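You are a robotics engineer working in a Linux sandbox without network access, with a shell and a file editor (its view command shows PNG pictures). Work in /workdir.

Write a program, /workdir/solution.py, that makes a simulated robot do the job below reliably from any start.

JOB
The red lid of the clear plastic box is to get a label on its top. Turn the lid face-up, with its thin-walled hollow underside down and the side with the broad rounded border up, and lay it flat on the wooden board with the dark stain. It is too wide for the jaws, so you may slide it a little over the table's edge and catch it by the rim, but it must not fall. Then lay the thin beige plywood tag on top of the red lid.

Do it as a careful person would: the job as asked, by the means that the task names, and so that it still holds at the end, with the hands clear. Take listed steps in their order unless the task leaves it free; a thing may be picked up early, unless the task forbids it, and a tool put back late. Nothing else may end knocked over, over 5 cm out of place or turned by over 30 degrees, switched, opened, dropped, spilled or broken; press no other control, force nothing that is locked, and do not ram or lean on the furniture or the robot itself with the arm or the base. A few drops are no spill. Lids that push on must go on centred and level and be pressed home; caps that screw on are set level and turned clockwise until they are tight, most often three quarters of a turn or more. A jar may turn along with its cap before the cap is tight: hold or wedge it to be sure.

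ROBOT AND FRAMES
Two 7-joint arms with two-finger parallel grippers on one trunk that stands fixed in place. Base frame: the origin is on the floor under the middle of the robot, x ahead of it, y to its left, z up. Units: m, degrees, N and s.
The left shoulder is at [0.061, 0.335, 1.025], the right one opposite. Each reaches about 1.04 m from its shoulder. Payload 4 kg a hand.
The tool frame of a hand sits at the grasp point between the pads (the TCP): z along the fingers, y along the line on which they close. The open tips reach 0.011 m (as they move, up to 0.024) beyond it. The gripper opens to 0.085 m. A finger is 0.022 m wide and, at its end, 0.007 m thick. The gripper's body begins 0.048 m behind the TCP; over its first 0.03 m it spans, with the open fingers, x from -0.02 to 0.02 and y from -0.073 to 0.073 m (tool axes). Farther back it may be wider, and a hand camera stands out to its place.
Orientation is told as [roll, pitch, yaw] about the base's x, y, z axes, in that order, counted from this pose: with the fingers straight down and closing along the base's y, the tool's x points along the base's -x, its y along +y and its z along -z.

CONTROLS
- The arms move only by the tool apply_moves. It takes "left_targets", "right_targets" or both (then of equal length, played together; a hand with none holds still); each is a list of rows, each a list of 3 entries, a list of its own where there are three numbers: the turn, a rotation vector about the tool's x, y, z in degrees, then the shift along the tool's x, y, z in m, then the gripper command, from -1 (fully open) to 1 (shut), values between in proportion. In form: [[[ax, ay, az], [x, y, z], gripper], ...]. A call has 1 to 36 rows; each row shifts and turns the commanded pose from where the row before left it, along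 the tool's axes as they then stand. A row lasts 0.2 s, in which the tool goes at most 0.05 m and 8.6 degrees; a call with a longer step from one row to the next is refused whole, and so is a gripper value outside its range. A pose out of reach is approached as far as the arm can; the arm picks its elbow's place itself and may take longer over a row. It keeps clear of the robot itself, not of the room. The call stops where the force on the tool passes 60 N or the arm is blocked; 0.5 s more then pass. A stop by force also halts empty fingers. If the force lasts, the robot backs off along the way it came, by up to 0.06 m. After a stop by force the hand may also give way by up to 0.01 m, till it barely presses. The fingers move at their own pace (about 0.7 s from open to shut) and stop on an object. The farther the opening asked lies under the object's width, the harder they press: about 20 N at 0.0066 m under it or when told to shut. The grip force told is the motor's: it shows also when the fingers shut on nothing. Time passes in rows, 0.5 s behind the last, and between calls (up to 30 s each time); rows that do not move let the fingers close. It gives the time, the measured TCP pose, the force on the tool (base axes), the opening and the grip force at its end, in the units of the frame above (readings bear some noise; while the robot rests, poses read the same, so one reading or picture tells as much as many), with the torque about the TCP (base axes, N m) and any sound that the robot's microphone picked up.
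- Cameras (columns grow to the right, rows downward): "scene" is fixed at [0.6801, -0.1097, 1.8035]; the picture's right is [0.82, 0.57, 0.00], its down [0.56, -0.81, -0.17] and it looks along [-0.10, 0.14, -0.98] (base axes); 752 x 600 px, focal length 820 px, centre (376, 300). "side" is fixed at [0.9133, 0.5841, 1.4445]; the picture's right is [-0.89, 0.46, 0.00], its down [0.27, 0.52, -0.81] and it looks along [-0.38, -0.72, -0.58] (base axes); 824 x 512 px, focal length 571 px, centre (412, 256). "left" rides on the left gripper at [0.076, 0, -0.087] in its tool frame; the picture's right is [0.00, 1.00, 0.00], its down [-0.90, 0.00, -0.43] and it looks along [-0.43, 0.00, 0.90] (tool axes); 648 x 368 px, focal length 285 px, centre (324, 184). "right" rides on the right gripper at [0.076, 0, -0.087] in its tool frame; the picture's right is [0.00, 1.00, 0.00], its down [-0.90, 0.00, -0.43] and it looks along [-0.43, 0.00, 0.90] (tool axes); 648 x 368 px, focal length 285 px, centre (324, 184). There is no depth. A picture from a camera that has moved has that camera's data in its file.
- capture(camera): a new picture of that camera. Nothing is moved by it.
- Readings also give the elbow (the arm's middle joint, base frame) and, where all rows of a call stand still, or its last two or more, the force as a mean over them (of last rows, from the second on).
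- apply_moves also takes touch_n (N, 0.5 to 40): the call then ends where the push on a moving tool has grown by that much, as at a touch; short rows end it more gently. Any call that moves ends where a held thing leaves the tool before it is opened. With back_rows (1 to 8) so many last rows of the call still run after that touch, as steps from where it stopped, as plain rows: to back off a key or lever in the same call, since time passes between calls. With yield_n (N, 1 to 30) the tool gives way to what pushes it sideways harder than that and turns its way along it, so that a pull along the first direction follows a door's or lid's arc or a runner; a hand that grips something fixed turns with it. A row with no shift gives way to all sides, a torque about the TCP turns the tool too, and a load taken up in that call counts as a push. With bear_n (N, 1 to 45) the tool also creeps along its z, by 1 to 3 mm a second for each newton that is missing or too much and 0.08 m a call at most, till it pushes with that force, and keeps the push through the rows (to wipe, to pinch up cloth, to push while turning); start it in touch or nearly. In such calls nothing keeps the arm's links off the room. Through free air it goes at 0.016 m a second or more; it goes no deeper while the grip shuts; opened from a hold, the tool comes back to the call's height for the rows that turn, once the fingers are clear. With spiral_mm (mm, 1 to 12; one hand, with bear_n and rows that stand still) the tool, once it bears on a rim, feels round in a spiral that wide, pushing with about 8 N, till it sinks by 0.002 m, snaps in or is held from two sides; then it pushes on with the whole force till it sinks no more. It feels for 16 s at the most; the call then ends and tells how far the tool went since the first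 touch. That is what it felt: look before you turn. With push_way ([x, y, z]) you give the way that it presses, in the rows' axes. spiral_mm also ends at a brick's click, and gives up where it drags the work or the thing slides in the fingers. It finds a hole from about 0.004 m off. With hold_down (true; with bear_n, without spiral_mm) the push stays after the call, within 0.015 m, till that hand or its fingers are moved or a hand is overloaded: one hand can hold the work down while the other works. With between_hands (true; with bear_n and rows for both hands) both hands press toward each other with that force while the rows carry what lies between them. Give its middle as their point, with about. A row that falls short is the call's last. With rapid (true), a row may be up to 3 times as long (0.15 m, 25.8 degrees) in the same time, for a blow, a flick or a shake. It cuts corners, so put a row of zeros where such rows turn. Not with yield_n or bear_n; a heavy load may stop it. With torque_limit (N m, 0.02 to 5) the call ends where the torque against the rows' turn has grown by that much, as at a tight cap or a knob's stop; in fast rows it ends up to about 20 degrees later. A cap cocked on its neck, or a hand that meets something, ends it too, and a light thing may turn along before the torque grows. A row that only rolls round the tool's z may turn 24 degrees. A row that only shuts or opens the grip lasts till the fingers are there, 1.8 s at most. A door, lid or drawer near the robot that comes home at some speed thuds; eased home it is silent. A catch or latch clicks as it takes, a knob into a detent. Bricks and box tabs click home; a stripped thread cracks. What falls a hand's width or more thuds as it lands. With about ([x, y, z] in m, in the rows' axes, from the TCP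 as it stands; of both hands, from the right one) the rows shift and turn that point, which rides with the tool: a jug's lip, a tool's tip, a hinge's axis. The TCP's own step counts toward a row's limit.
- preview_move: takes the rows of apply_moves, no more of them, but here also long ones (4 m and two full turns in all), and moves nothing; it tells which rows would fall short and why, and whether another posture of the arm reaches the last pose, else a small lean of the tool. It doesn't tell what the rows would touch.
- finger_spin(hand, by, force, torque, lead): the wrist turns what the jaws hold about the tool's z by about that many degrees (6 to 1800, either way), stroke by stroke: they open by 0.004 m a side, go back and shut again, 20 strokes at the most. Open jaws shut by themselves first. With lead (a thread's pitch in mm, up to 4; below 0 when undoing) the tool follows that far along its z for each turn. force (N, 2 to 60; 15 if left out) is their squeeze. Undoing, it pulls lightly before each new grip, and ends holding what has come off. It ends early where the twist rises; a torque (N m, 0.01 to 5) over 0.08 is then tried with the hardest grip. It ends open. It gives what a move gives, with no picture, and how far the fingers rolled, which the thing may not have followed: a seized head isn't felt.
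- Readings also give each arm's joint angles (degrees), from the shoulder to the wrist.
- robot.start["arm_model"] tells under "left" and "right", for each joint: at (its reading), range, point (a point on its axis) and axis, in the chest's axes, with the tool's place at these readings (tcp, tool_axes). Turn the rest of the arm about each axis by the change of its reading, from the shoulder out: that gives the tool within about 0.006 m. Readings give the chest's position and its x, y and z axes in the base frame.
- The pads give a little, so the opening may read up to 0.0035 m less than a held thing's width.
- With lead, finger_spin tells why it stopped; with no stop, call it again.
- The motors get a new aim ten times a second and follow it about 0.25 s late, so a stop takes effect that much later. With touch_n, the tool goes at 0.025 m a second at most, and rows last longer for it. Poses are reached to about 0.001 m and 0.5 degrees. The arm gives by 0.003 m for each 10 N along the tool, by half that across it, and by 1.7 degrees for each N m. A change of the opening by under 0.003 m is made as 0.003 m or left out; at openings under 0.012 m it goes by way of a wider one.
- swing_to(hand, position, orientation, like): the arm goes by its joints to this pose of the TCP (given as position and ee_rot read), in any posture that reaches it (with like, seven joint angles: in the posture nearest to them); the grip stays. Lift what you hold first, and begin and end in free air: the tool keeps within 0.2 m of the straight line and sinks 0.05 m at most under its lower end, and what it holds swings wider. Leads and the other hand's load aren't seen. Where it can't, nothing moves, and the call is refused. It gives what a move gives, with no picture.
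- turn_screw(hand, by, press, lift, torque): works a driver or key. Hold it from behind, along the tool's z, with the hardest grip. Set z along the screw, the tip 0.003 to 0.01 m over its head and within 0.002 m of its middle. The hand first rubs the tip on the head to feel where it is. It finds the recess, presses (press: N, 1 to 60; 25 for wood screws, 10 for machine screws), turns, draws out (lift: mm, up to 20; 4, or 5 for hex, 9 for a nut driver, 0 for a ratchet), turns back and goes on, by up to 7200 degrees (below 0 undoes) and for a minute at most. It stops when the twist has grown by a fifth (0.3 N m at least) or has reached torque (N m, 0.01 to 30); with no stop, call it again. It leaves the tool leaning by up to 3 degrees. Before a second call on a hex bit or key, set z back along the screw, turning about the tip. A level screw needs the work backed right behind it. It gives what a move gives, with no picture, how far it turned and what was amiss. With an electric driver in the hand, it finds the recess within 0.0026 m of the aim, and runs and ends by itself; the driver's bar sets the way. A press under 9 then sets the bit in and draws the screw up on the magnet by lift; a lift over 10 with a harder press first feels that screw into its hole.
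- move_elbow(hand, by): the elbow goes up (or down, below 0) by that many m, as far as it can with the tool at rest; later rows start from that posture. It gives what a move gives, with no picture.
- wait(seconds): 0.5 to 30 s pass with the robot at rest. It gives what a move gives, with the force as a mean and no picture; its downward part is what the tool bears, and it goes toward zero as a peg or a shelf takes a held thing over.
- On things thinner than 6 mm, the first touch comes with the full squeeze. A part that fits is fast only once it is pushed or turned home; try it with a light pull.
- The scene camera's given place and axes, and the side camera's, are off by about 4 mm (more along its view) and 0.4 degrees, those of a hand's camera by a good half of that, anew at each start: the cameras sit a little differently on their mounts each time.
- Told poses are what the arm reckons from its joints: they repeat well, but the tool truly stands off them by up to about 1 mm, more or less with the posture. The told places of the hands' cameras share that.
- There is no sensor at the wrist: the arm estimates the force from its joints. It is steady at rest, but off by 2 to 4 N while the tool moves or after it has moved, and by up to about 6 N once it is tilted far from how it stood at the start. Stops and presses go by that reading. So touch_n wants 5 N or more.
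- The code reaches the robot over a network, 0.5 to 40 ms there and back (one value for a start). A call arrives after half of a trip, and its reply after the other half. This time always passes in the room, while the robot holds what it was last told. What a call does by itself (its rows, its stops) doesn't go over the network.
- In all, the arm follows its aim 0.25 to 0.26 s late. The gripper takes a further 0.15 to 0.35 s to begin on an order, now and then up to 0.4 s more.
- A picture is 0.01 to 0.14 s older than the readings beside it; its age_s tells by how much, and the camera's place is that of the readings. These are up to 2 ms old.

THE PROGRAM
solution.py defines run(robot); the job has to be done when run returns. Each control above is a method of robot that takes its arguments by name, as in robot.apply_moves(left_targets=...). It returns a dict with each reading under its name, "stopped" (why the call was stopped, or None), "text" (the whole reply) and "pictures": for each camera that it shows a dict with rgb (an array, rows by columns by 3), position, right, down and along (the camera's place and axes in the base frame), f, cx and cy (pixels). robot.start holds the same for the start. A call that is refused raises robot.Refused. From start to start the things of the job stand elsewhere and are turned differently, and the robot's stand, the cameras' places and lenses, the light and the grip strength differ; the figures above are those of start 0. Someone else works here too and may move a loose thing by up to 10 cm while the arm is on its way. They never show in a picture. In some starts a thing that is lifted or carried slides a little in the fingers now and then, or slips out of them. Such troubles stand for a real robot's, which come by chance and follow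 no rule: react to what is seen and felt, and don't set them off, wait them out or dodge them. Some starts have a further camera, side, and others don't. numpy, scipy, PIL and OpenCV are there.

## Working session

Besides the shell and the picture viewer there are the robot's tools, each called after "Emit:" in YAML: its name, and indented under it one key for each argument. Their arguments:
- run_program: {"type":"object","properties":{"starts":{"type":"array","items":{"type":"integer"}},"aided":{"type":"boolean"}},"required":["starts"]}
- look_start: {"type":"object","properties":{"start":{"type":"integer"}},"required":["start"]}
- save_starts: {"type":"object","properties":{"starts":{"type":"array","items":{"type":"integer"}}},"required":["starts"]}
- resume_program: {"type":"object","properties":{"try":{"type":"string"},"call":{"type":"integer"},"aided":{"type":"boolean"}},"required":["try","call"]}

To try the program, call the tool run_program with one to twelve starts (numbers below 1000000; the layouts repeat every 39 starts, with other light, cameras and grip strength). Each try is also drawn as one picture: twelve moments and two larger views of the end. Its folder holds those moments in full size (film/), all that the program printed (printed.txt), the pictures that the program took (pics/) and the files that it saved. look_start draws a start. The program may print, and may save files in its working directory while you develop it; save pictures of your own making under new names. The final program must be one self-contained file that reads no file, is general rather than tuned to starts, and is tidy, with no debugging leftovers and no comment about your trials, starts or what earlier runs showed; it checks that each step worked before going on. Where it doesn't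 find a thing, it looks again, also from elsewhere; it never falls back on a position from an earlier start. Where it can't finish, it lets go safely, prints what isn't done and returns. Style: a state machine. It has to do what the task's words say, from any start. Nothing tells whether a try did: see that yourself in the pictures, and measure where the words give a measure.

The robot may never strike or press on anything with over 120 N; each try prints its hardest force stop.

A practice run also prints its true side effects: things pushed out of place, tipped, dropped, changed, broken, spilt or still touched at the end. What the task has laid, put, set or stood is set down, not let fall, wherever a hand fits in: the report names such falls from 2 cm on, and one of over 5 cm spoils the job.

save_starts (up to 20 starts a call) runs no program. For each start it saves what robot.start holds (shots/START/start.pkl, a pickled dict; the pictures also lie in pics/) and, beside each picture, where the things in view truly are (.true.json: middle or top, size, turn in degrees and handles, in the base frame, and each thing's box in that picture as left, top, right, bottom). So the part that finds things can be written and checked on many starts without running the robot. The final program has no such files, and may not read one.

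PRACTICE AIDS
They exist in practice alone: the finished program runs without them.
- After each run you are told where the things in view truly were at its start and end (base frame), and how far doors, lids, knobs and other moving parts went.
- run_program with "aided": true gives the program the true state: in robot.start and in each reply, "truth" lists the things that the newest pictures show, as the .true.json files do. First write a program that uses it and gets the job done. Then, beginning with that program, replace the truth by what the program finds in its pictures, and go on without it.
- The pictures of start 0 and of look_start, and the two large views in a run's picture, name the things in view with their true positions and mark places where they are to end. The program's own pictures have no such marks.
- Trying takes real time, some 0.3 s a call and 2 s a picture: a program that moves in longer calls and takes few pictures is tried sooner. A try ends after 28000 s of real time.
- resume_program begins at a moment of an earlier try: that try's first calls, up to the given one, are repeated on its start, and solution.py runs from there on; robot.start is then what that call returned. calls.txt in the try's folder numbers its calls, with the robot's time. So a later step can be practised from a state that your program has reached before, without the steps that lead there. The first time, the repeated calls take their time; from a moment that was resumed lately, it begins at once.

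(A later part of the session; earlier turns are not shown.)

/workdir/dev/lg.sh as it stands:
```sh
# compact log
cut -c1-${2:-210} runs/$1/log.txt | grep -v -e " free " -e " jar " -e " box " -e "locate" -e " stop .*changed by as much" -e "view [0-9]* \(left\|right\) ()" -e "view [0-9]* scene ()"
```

View /workdir/runs/030_start209/film.png

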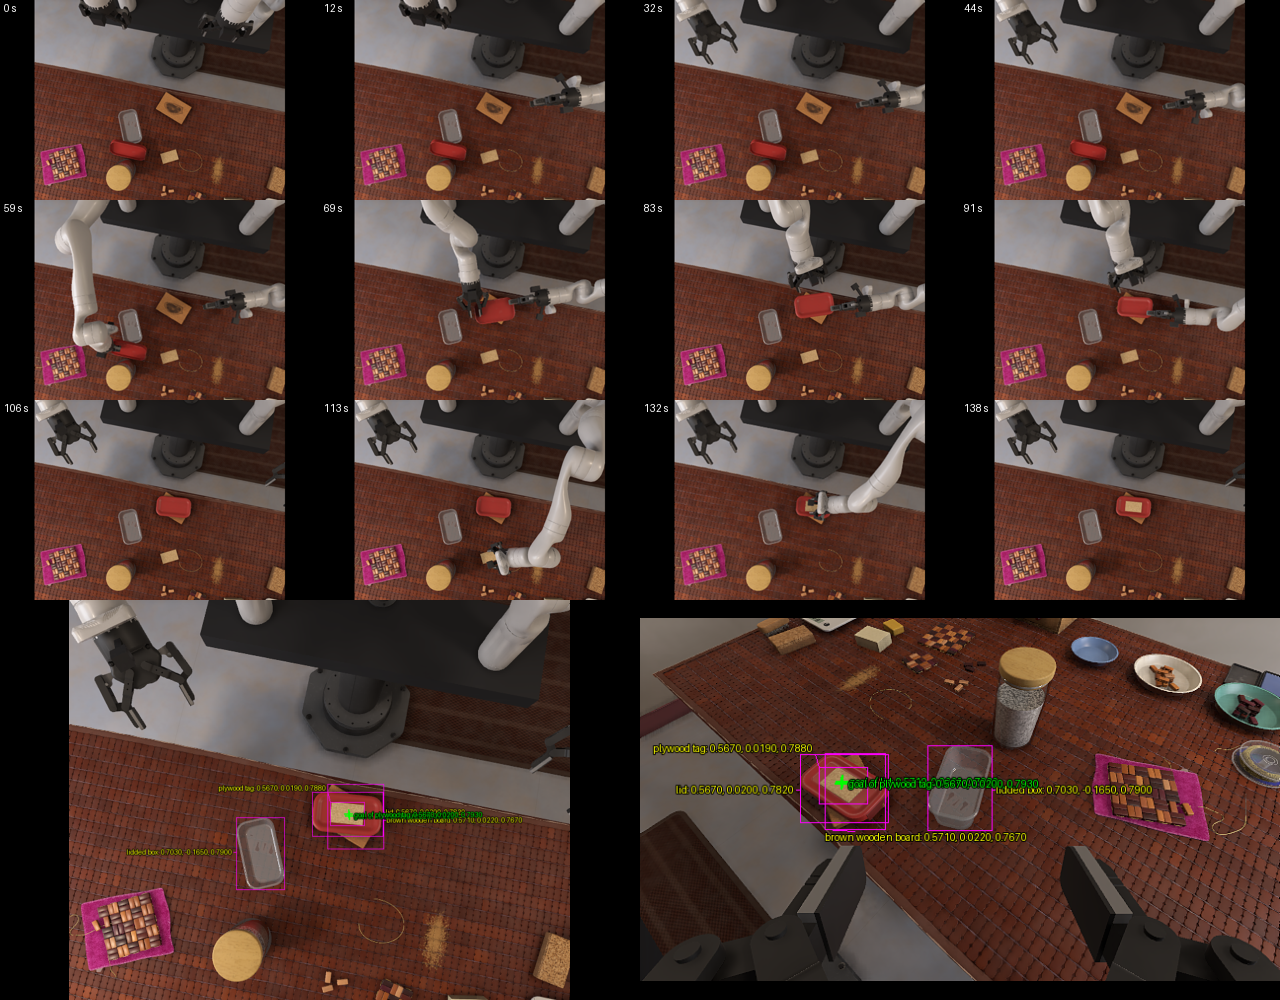

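```bash
cd /workdir; head -30 runs/030_start209/calls.txt | tr '\n' ';'; echo; ls runs/030_start209/pics/*.png | xargs -n1 basename | tr '\n' ' '; echo; sh dev/lg.sh 025_start53 200 | head -24; (python dev/t23.py '03[012]_*' 0 > /tmp/a.txt & python dev/t23.py '03[012]_*' 1 > /tmp/b.txt; wait); cat /tmp/a.txt /tmp/b.txt | sort | sed 's/PINCH_LID (boa[^)]*)/S/; s/(lid [^,]*, /(/g' | cut -c1-260
```

```text
1 0.1 s capture;2 0.1 s capture;3 0.2 s capture;4 3.8 s apply_moves;5 12.4 s swing_to;6 13.7 s apply_moves;7 15.3 s apply_moves;8 23.7 s swing_to;9 25.2 s apply_moves;10 25.2 s capture;11 25.3 s capture;12 26.8 s apply_moves;13 28.1 s apply_moves;14 32.2 s apply_moves;15 36.7 s apply_moves;16 36.8 s capture;17 36.8 s capture;18 36.9 s capture;19 43.6 s apply_moves;20 45.3 s apply_moves;21 51.5 s swing_to;22 53.0 s apply_moves;23 53.1 s capture;24 53.1 s capture;25 54.2 s apply_moves;26 56.5 s apply_moves;27 57.9 s apply_moves;28 59.2 s apply_moves;29 63.2 s apply_moves;30 63.2 s capture;
000_left.png 000_right.png 000_scene.png 000_side.png 001_scene.png 002_left.png 003_right.png 012_right.png 013_scene.png 019_scene.png 020_left.png 021_right.png 028_right.png 029_scene.png 036_right.png 037_scene.png 048_right.png 049_scene.png 051_right.png 052_scene.png 064_scene.png 065_left.png 066_right.png 069_left.png 070_scene.png 079_left.png 080_right.png 081_scene.png 090_scene.png 091_left.png 092_right.png 
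  0.0 STATE SURVEY
  0.0   view 0 scene ((lid,(0.812,-0.152,0.8),-91,135),(brown,(0.571,0.022,0.767),70,0),(plywo,(0.808,0.047,0.761),-62,0))
  0.0   view 1 left ((lid,(0.812,-0.152,0.8),-91,135),(brown,(0.571,0.022,0.767),70,0),(plywo,(0.808,0.047,0.761),-62,0))
  0.0   view 2 right ((lid,(0.812,-0.152,0.8),-91,135),(brown,(0.571,0.022,0.767),70,0),(plywo,(0.808,0.047,0.761),-62,0))
  0.0 spot board [0.5746 0.0213 0.7670 yaw 70.0 tilt 0.0]
  0.0 spot lid [0.8176 -0.1566 0.7950 yaw 89.3 tilt 36.3]
  0.0 STATE PINCH_LID
  0.0 costs left 0.4151 2.515
  0.0 costs right 0.746 None
 12.8 swing left [1.0, 0.0, 2.0, -1.0, -0.0, -1.0, 1.0]
 14.1 route right 2.52  [0.8215 -0.2395 0.8165 yaw 179.2 tilt 160.3]
 18.9 swing right [2.0, 1.0, 3.0, -2.0, -2.0, -1.0, 1.0]
 20.4   view 3 right ((lid,(0.812,-0.152,0.8),-91,135),(brown,(0.571,0.022,0.767),70,0),(plywo,(0.808,0.047,0.761),-62,0))
 20.4   view 4 scene ((lid,(0.812,-0.152,0.8),-91,135),(brown,(0.571,0.022,0.767),70,0),(plywo,(0.808,0.047,0.761),-62,0))
 20.4 spot lid [0.8105 -0.1522 0.7977 yaw 89.3 tilt 41.2]
 25.3 take lid 0.0031 28.4
 30.6 STATE HAND_OVER
 30.6   view 5 right ((lid,(0.598,0.02,0.91),-70,176),(brown,(0.571,0.022,0.767),70,0),(plywo,(0.808,0.047,0.761),-62,0))
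 30.6   view 6 scene ((lid,(0.598,0.02,0.91),-70,176),(brown,(0.571,0.022,0.767),70,0),(plywo,(0.808,0.047,0.761),-62,0))
 30.6 hold [0.6003 0.0161 0.9134 yaw 111.4 tilt 173.0] (0.004873,7.085)
 34.7 take lid 0.0168 34.2
 38.0 STATE TURN_LID
 50.4 STATE SET_LID_DOWN
 50.4   view 7 right ((lid,(0.598,0.024,0.911),-69,0),(brown,(0.571,0.022,0.767),70,0),(plywo,(0.808,0.047,0.761),-62,0))
030_start200 S | PICK_TAG (tag 0.846 0.064 off 2) | DONE (tag 0.648 -0.082 off 3)
030_start201 S | PICK_TAG (tag 0.938 0.019 off 4) | PICK_TAG (tag 0.859 0.039 off 4) | PICK_TAG (tag 0.785 0.057 off 3) | DONE (tag 0.643 -0.116 off 4)
030_start202 S | PICK_TAG (tag 0.850 0.075 off 10) | PICK_TAG (tag 0.932 0.020 off 10) | DONE (tag 0.533 0.052 off 9)
030_start203 S | PICK_TAG (tag 0.757 -0.012 off 4) | DONE (tag 0.550 0.075 off 5)
030_start204 S | PICK_TAG (tag 0.821 0.059 off 9) | DONE (tag 0.648 0.160 off 8)
030_start205 S | PICK_TAG (tag 0.688 -0.168 off 3) | DONE (tag 0.600 0.142 off 3)
030_start206 S | PICK_TAG (tag 0.919 0.029 off 1) | PICK_TAG (tag 0.810 0.058 off 4) | PICK_TAG (tag 0.752 0.022 off 4) | DONE (tag 0.612 0.135 off 4)
030_start207 S | PICK_TAG (tag 0.858 -0.055 off 14) | DONE (tag 0.639 -0.059 off 15)
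030_start208 S | PICK_TAG (tag 0.819 0.069 off 4) | DONE (tag 0.504 0.248 off 4)
030_start209 S | PINCH_LID (- off 295) | PICK_TAG (tag 0.810 0.044 off 4) | DONE (tag 0.569 0.017 off 4)
030_start210 S | PICK_TAG (tag 0.763 -0.114 off 2) | DONE (tag 0.626 0.064 off 2)
030_start211 S | PICK_TAG (tag 0.788 -0.005 off 9) | PICK_TAG (tag 0.692 -0.026 off 8) | DONE (tag 0.516 0.294 off 7)
031_start212 S | PICK_TAG (tag 0.758 0.079 off 4) | DONE (tag 0.580 0.090 off 5)
031_start213 S | PICK_TAG (tag 0.647 0.034 off 4) | DONE (tag 0.537 -0.000 off 4)
031_start214 S | PICK_TAG (tag 0.782 0.064 off 4) | PICK_TAG (tag 0.672 0.091 off 4) | DONE (tag 0.590 0.324 off 5)
031_start215 S | PICK_TAG (tag 0.687 0.066 off 5) | DONE (tag 0.488 -0.069 off 5)
031_start216 S | PICK_TAG (tag 0.774 0.092 off 5) | PICK_TAG (tag 0.685 0.048 off 8) | DONE (tag 0.619 0.187 off 8)
031_start217 S | PICK_TAG (tag 0.687 -0.071 off 5) | DONE (tag 0.590 0.279 off 8)
031_start218 S | PICK_TAG (tag 0.737 0.063 off 8) | DONE (tag 0.489 0.041 off 8)
031_start219 S | PICK_TAG (tag 0.859 0.088 off 8) | DONE (tag 0.564 0.257 off 8)
031_start220 S | PICK_TAG (tag 0.799 0.128 off 7) | PICK_TAG (tag 0.795 0.052 off 7) | DONE (tag 0.692 -0.092 off 7)
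031_start221 S | PICK_TAG (tag 0.933 0.009 off 8) | PICK_TAG (tag 0.879 0.024 off 9) | PICK_TAG (tag 0.821 0.040 off 10) | PICK_TAG (tag 0.797 0.061 off 10) | DONE (tag 0.611 0.089 off 10)
031_start222 S | PICK_TAG (tag 0.755 -0.062 off 3) | DONE (tag 0.626 0.152 off 3)
031_start223 S | PICK_TAG (tag 0.855 0.042 off 3) | PICK_TAG (tag 0.819 0.088 off 3) | DONE (tag 0.711 -0.073 off 3)
032_start224 S | PICK_TAG (tag 0.760 0.135 off 1) | DONE (tag 0.564 0.072 off 2)
032_start225 S | PICK_TAG (tag 0.682 0.093 off 2) | DONE (tag 0.529 0.201 off 1)
032_start226 S | PICK_TAG (tag 0.861 0.128 off 7) | PICK_TAG (tag 0.809 0.037 off 9) | PICK_TAG (tag 0.738 0.036 off 9) | DONE (tag 0.600 0.165 off 9)
032_start227 S | PICK_TAG (tag 0.798 0.029 off 3) | DONE (tag 0.715 -0.112 off 3)
032_start228 S | PICK_TAG (tag 0.864 0.022 off 3) | PICK_TAG (tag 0.772 0.048 off 3) | DONE (tag 0.567 -0.014 off 4)
032_start229 S | PICK_TAG (tag 0.832 0.015 off 1) | DONE (tag 0.587 0.226 off 1)
032_start230 S | PICK_TAG (tag 0.790 0.058 off 5) | DONE (tag 0.488 -0.164 off 4)
032_start231 S | PICK_TAG (tag 0.831 -0.031 off 3) | PICK_TAG (tag 0.733 0.024 off 3) | DONE (tag 0.535 0.115 off 3)
032_start232 S | PICK_TAG (tag 0.662 -0.041 off 9) | DONE (tag 0.443 0.163 off 10)
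032_start233 S | PICK_TAG (tag 0.904 0.063 off 3) | PICK_TAG (tag 0.987 0.045 off 4) | PICK_TAG (tag 0.938 0.059 off 3) | PICK_TAG (tag 0.841 0.082 off 2) | DONE (tag 0.559 0.269 off 2)
032_start234 S | PICK_TAG (tag 0.763 0.108 off 6) | PICK_TAG (tag 0.673 0.121 off 6) | DONE (tag 0.626 -0.046 off 6)
032_start235 S | PICK_TAG (tag 0.642 0.008 off 2) | DONE (tag 0.487 0.268 off 0)
```

```bash
cd /workdir && md5sum solution.py final_030.py && wc -l solution.py && grep -n -i -E "debug|truth|open\(|pickle|start [0-9]|trial" solution.py | head -20
```

```text
4d570ad0a62145638d9b1c206c3d730b  solution.py
4d570ad0a62145638d9b1c206c3d730b  final_030.py
1480 solution.py
```

Emit:
run_program:
  starts: [236,237,238,248,287,326,365,404]

```text
start 236: the program ran to its end; ended at 110 s after 67 calls; force stops 0; side effects: none; picture: runs/033_start236/film.png
truly, at the start (base frame, m): lid middle [0.753, -0.1, 0.768], turned -92.0 degrees; brown wooden board middle [0.508, 0.165, 0.767], turned -45.0 degrees; plywood tag middle [0.77, 0.093, 0.761], turned 139.0 degrees
truly, at the end (base frame, m): lid middle [0.512, 0.161, 0.782], turned -70.0 degrees; brown wooden board middle [0.508, 0.165, 0.767], turned -45.0 degrees; plywood tag middle [0.514, 0.159, 0.788], turned 110.0 degrees; lidded box middle [0.584, -0.168, 0.79], turned 127.0 degrees
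truly, parts that move: block pair turns from 0 (shut) to 16 (open) degrees: 0 at the start, 0 to 0 on the way, 0 at the end; block pair turns from 0 (shut) to 16 (open) degrees: 0 at the start, 0 to 0 on the way, 0 at the end; block pair turns from 0 (shut) to 16 (open) degrees: -0 at the start, -0 to -0 on the way, -0 at the end; block pair turns from 0 (shut) to 16 (open) degrees: 0 at the start, 0 to 0 on the way, 0 at the end; left table drawer slides from 0 (shut) to 300 (open) mm: 0 at the start, 0 to 0 on the way, 0 at the end; block pair turns from 0 (shut) to 16 (open) degrees: -0 at the start, -0 to -0 on the way, -0 at the end; block pair turns from 0 (shut) to 16 (open) degrees: 0 at the start, 0 to 0 on the way, 0 at the end; block pair turns from 0 (shut) to 16 (open) degrees: -0 at the start, -0 to -0 on the way, -0 at the end
Done: the lid lies face-up on the board and the tag lies on the lid.

start 237: the program ran to its end; ended at 155 s after 83 calls; force stops 0; side effects: none; picture: runs/033_start237/film.png
truly, at the start (base frame, m): lid middle [0.736, -0.115, 0.77], turned -50.0 degrees; brown wooden board middle [0.588, 0.042, 0.767], turned 83.0 degrees; plywood tag middle [0.709, -0.006, 0.761], turned -44.0 degrees
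truly, at the end (base frame, m): lid middle [0.588, 0.04, 0.782], turned -70.0 degrees; brown wooden board middle [0.588, 0.042, 0.767], turned 83.0 degrees; plywood tag middle [0.59, 0.04, 0.788], turned -70.0 degrees; lidded box middle [0.584, -0.46, 0.79], turned -175.0 degrees
truly, parts that move: block pair turns from 0 (shut) to 16 (open) degrees: 0 at the start, 0 to 0 on the way, 0 at the end; block pair turns from 0 (shut) to 16 (open) degrees: 0 at the start, 0 to 0 on the way, 0 at the end; block pair turns from 0 (shut) to 16 (open) degrees: 0 at the start, 0 to 0 on the way, 0 at the end; block pair turns from 0 (shut) to 16 (open) degrees: -0 at the start, -0 to -0 on the way, -0 at the end; block pair turns from 0 (shut) to 16 (open) degrees: 0 at the start, 0 to 0 on the way, 0 at the end; block pair turns from 0 (shut) to 16 (open) degrees: -0 at the start, -0 to -0 on the way, -0 at the end; block pair turns from 0 (shut) to 16 (open) degrees: -0 at the start, -0 to -0 on the way, -0 at the end; left table drawer slides from 0 (shut) to 300 (open) mm: 0 at the start, 0 to 0 on the way, 0 at the end
PICK_TAG: the touch did not come where it was expected
Done: the lid lies face-up on the board and the tag lies on the lid.

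start 238: the program ran to its end; ended at 124 s after 67 calls; force stops 0; side effects: none; picture: runs/033_start238/film.png
truly, at the start (base frame, m): lid middle [0.753, -0.15, 0.768], turned -92.0 degrees; brown wooden board middle [0.596, 0.243, 0.767], turned -168.0 degrees; plywood tag middle [0.723, 0.049, 0.761], turned -41.0 degrees
truly, at the end (base frame, m): lid middle [0.598, 0.247, 0.782], turned -137.0 degrees; brown wooden board middle [0.596, 0.243, 0.767], turned -168.0 degrees; plywood tag middle [0.6, 0.247, 0.788], turned 43.0 degrees
truly, parts that move: right table drawer slides from 0 (shut) to 300 (open) mm: 0 at the start, 0 to 0 on the way, 0 at the end; block pair turns from 0 (shut) to 16 (open) degrees: 0.1 at the start, 0.1 to 0.1 on the way, 0.1 at the end; block pair turns from 0 (shut) to 16 (open) degrees: 0.1 at the start, 0.1 to 0.1 on the way, 0.1 at the end; block pair turns from 0 (shut) to 16 (open) degrees: 0.1 at the start, 0.1 to 0.1 on the way, 0.1 at the end; block pair turns from 0 (shut) to 16 (open) degrees: 0 at the start, 0 to 0 on the way, 0 at the end; block pair turns from 0 (shut) to 16 (open) degrees: 0.1 at the start, 0.1 to 0.1 on the way, 0.1 at the end; block pair turns from 0 (shut) to 16 (open) degrees: 0 at the start, 0 to 0 on the way, 0 at the end; block pair turns from 0 (shut) to 16 (open) degrees: 0 at the start, 0 to 0 on the way, 0 at the end
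Done: the lid lies face-up on the board and the tag lies on the lid.

start 248: the program ran to its end; ended at 114 s after 68 calls; force stops 0; side effects: none; picture: runs/033_start248/film.png
truly, at the start (base frame, m): lid middle [0.812, -0.152, 0.8], turned -91.0 degrees; brown wooden board middle [0.571, 0.022, 0.767], turned 70.0 degrees; plywood tag middle [0.808, 0.047, 0.761], turned -62.0 degrees; lidded box middle [0.704, -0.165, 0.79], turned 25.0 degrees
truly, at the end (base frame, m): lid middle [0.57, 0.022, 0.782], turned -85.0 degrees; brown wooden board middle [0.571, 0.022, 0.767], turned 70.0 degrees; plywood tag middle [0.569, 0.019, 0.788], turned -85.0 degrees; lidded box middle [0.704, -0.165, 0.79], turned 25.0 degrees
truly, parts that move: left table drawer slides from 0 (shut) to 300 (open) mm: 0 at the start, 0 to 0 on the way, 0 at the end; block pair turns from 0 (shut) to 16 (open) degrees: 0 at the start, 0 to 0 on the way, 0 at the end; block pair turns from 0 (shut) to 16 (open) degrees: 0 at the start, 0 to 0 on the way, 0 at the end; block pair turns from 0 (shut) to 16 (open) degrees: -0 at the start, -0 to -0 on the way, -0 at the end; block pair turns from 0 (shut) to 16 (open) degrees: 0.1 at the start, 0.1 to 0.1 on the way, 0.1 at the end; block pair turns from 0 (shut) to 16 (open) degrees: 0.1 at the start, 0.1 to 0.1 on the way, 0.1 at the end; block pair turns from 0 (shut) to 16 (open) degrees: 0.1 at the start, 0.1 to 0.1 on the way, 0.1 at the end; block pair turns from 0 (shut) to 16 (open) degrees: 0.1 at the start, 0.1 to 0.1 on the way, 0.1 at the end
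Done: the lid lies face-up on the board and the tag lies on the lid.

start 287: the program ran to its end; ended at 114 s after 68 calls; force stops 0; side effects: none; picture: runs/033_start287/film.png
truly, at the start (base frame, m): lid middle [0.812, -0.151, 0.8], turned -91.0 degrees; brown wooden board middle [0.571, 0.022, 0.767], turned 70.0 degrees; plywood tag middle [0.808, 0.047, 0.761], turned -62.0 degrees
truly, at the end (base frame, m): lid middle [0.572, 0.017, 0.782], turned -84.0 degrees; brown wooden board middle [0.571, 0.022, 0.767], turned 70.0 degrees; plywood tag middle [0.574, 0.015, 0.788], turned -83.0 degrees; lidded box middle [0.702, -0.165, 0.79], turned 25.0 degrees
truly, parts that move: left table drawer slides from 0 (shut) to 300 (open) mm: 0 at the start, 0 to 0 on the way, 0 at the end; block pair turns from 0 (shut) to 16 (open) degrees: 0 at the start, 0 to 0 on the way, 0 at the end; block pair turns from 0 (shut) to 16 (open) degrees: 0 at the start, 0 to 0 on the way, 0 at the end; block pair turns from 0 (shut) to 16 (open) degrees: -0 at the start, -0 to -0 on the way, -0 at the end; block pair turns from 0 (shut) to 16 (open) degrees: 0.1 at the start, 0.1 to 0.1 on the way, 0.1 at the end; block pair turns from 0 (shut) to 16 (open) degrees: 0.1 at the start, 0.1 to 0.1 on the way, 0.1 at the end; block pair turns from 0 (shut) to 16 (open) degrees: 0.1 at the start, 0.1 to 0.1 on the way, 0.1 at the end; block pair turns from 0 (shut) to 16 (open) degrees: 0.1 at the start, 0.1 to 0.1 on the way, 0.1 at the end
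Done: the lid lies face-up on the board and the tag lies on the lid.

start 326: the program ran to its end; ended at 111 s after 66 calls; force stops 0; side effects: none; picture: runs/033_start326/film.png
truly, at the start (base frame, m): lid middle [0.812, -0.151, 0.8], turned -91.0 degrees; brown wooden board middle [0.571, 0.022, 0.767], turned 70.0 degrees; plywood tag middle [0.808, 0.047, 0.761], turned -62.0 degrees
truly, at the end (base frame, m): lid middle [0.57, 0.018, 0.782], turned -85.0 degrees; brown wooden board middle [0.571, 0.022, 0.767], turned 70.0 degrees; plywood tag middle [0.572, 0.017, 0.788], turned -84.0 degrees; lidded box middle [0.702, -0.165, 0.79], turned 25.0 degrees
truly, parts that move: left table drawer slides from 0 (shut) to 300 (open) mm: 0 at the start, 0 to 0 on the way, 0 at the end; block pair turns from 0 (shut) to 16 (open) degrees: 0 at the start, 0 to 0 on the way, 0 at the end; block pair turns from 0 (shut) to 16 (open) degrees: 0 at the start, 0 to 0 on the way, 0 at the end; block pair turns from 0 (shut) to 16 (open) degrees: -0 at the start, -0 to -0 on the way, -0 at the end; block pair turns from 0 (shut) to 16 (open) degrees: 0.1 at the start, 0.1 to 0.1 on the way, 0.1 at the end; block pair turns from 0 (shut) to 16 (open) degrees: 0.1 at the start, 0.1 to 0.1 on the way, 0.1 at the end; block pair turns from 0 (shut) to 16 (open) degrees: 0.1 at the start, 0.1 to 0.1 on the way, 0.1 at the end; block pair turns from 0 (shut) to 16 (open) degrees: 0.1 at the start, 0.1 to 0.1 on the way, 0.1 at the end
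Done: the lid lies face-up on the board and the tag lies on the lid.

start 365: the program ran to its end; ended at 111 s after 68 calls; force stops 0; side effects: none; picture: runs/033_start365/film.png
truly, at the start (base frame, m): lid middle [0.812, -0.152, 0.8], turned -91.0 degrees; brown wooden board middle [0.571, 0.022, 0.767], turned 70.0 degrees; plywood tag middle [0.808, 0.047, 0.761], turned -62.0 degrees
truly, at the end (base frame, m): lid middle [0.57, 0.019, 0.782], turned -84.0 degrees; brown wooden board middle [0.571, 0.022, 0.767], turned 70.0 degrees; plywood tag middle [0.571, 0.019, 0.788], turned -84.0 degrees; lidded box middle [0.704, -0.165, 0.79], turned 25.0 degrees
truly, parts that move: left table drawer slides from 0 (shut) to 300 (open) mm: 0 at the start, 0 to 0 on the way, 0 at the end; block pair turns from 0 (shut) to 16 (open) degrees: 0 at the start, 0 to 0 on the way, 0 at the end; block pair turns from 0 (shut) to 16 (open) degrees: 0 at the start, 0 to 0 on the way, 0 at the end; block pair turns from 0 (shut) to 16 (open) degrees: -0 at the start, -0 to -0 on the way, -0 at the end; block pair turns from 0 (shut) to 16 (open) degrees: 0.1 at the start, 0.1 to 0.1 on the way, 0.1 at the end; block pair turns from 0 (shut) to 16 (open) degrees: 0.1 at the start, 0.1 to 0.1 on the way, 0.1 at the end; block pair turns from 0 (shut) to 16 (open) degrees: 0.1 at the start, 0.1 to 0.1 on the way, 0.1 at the end; block pair turns from 0 (shut) to 16 (open) degrees: 0.1 at the start, 0.1 to 0.1 on the way, 0.1 at the end
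Done: the lid lies face-up on the board and the tag lies on the lid.

start 404: the program ran to its end; ended at 113 s after 68 calls; force stops 0; side effects: none; picture: runs/033_start404/film.png
truly, at the start (base frame, m): lid middle [0.812, -0.152, 0.8], turned -91.0 degrees; brown wooden board middle [0.571, 0.022, 0.767], turned 70.0 degrees; plywood tag middle [0.808, 0.047, 0.761], turned -62.0 degrees
truly, at the end (base frame, m): lid middle [0.571, 0.016, 0.782], turned -84.0 degrees; brown wooden board middle [0.571, 0.022, 0.767], turned 70.0 degrees; plywood tag middle [0.572, 0.016, 0.788], turned -84.0 degrees; lidded box middle [0.704, -0.165, 0.79], turned 25.0 degrees
truly, parts that move: left table drawer slides from 0 (shut) to 300 (open) mm: 0 at the start, 0 to 0 on the way, 0 at the end; block pair turns from 0 (shut) to 16 (open) degrees: 0 at the start, 0 to 0 on the way, 0 at the end; block pair turns from 0 (shut) to 16 (open) degrees: 0 at the start, 0 to 0 on the way, 0 at the end; block pair turns from 0 (shut) to 16 (open) degrees: -0 at the start, -0 to -0 on the way, -0 at the end; block pair turns from 0 (shut) to 16 (open) degrees: 0.1 at the start, 0.1 to 0.1 on the way, 0.1 at the end; block pair turns from 0 (shut) to 16 (open) degrees: 0.1 at the start, 0.1 to 0.1 on the way, 0.1 at the end; block pair turns from 0 (shut) to 16 (open) degrees: 0.1 at the start, 0.1 to 0.1 on the way, 0.1 at the end; block pair turns from 0 (shut) to 16 (open) degrees: 0 at the start, 0 to 0 on the way, 0 at the end
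Done: the lid lies face-up on the board and the tag lies on the lid.
```

View /workdir/runs/033_start237/film.png

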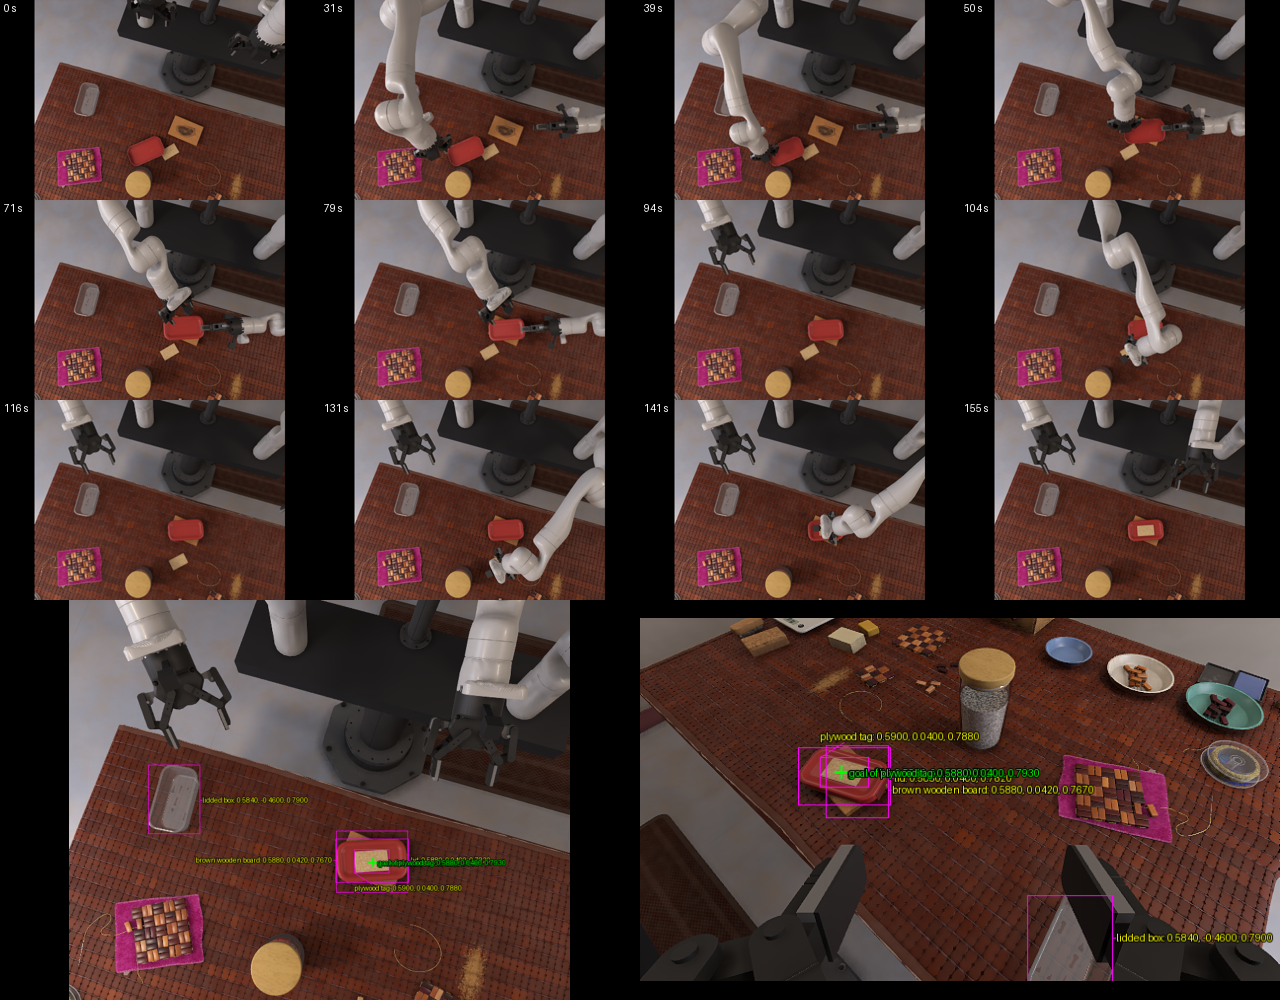

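```bash
cd /workdir && ls runs/033_start237 runs/033_start237/film; ls runs/033_start237/pics | grep png | tr '\n' ' '; cat runs/033_start237/printed.txt
```

```text
runs/033_start237:
calls.txt
film
film.png
pics
printed.txt
solution.py

runs/033_start237/film:
00_0s.png
01_31s.png
02_39s.png
03_50s.png
04_71s.png
05_79s.png
06_94s.png
07_104s.png
08_116s.png
09_131s.png
10_141s.png
11_155s.png
000_left.png 000_right.png 000_scene.png 000_side.png 001_scene.png 002_left.png 003_right.png 012_right.png 013_scene.png 022_right.png 023_scene.png 036_right.png 037_scene.png 039_right.png 040_scene.png 055_scene.png 056_left.png 057_right.png 060_right.png 061_scene.png 070_scene.png 071_left.png 072_right.png 077_left.png 078_scene.png 087_left.png 088_right.png 089_scene.png 098_scene.png 099_left.png 100_right.png PICK_TAG: the touch did not come where it was expected
Done: the lid lies face-up on the board and the tag lies on the lid.
```

```bash
cd /workdir && cat > dev/last10.py <<'EOF'
import glob, json, numpy as np
from PIL import Image, ImageDraw
runs = [('032',234),('032',235)] + [('033',s) for s in (236,237,238,248,287,326,365,404)]
import cv2
def red_centre(im):
    a = np.asarray(im).astype(float)
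    r,g,b = a[...,0],a[...,1],a[...,2]
    m = ((r>2.3*g)&(r>2.3*b)&(r>90)&(np.abs(g-b)<0.18*r)).astype(np.uint8)
    m = cv2.morphologyEx(m, cv2.MORPH_OPEN, np.ones((5,5),np.uint8))
    m = cv2.morphologyEx(m, cv2.MORPH_CLOSE, np.ones((15,15),np.uint8))
    n,l,s,c = cv2.connectedComponentsWithStats(m)
    return c[1+np.argmax(s[1:,4])] if n>1 else (376,300)
ends = {234:None}
W=250
sheet = Image.new('RGB',(5*W,4*W))
for i,(r,s) in enumerate(runs):
    d=f'runs/{r}_start{s}/pics/'
    sc=sorted(glob.glob(d+'*_scene.png'))
    for k,p in enumerate((sc[1],sc[-1])):
        im=Image.open(p).convert('RGB'); cx,cy=red_centre(im)
        t=im.crop((int(cx-85),int(cy-85),int(cx+85),int(cy+85))).resize((W,W),Image.LANCZOS)
        ImageDraw.Draw(t).text((4,4),f'{s} {"start" if k==0 else "end"}',fill=(255,255,0))
        sheet.paste(t,((i%5)*W,((i//5)*2+k)*W))
sheet.save('dev/last10.png')
EOF
python dev/last10.py; for s in 234 235; do cat runs/032_start$s/printed.txt; done
```

```text
PICK_TAG: the tag is not in the left hand
Done: the lid lies face-up on the board and the tag lies on the lid.
Done: the lid lies face-up on the board and the tag lies on the lid.
```

View /workdir/dev/last10.png

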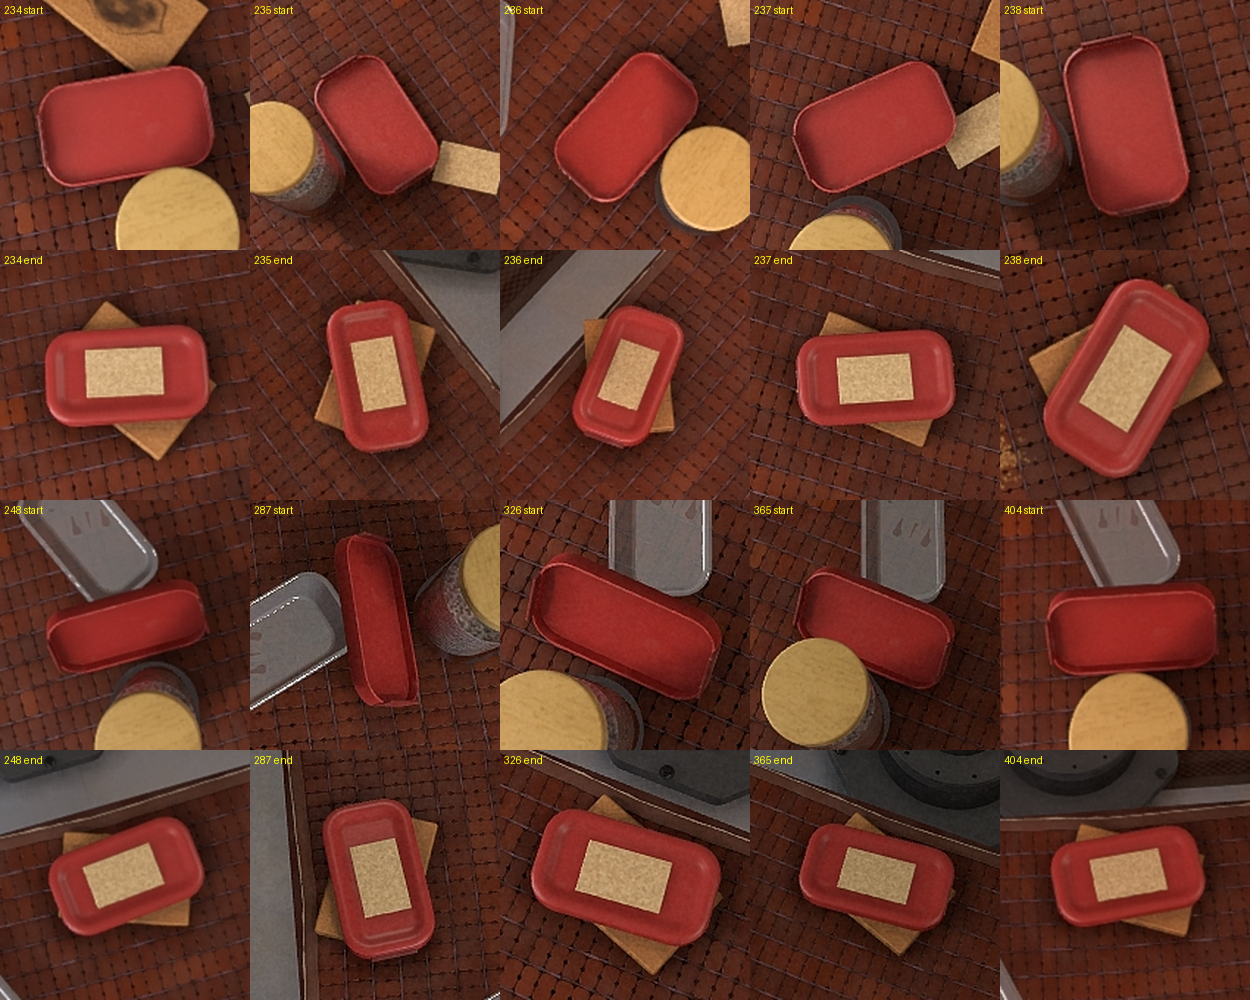

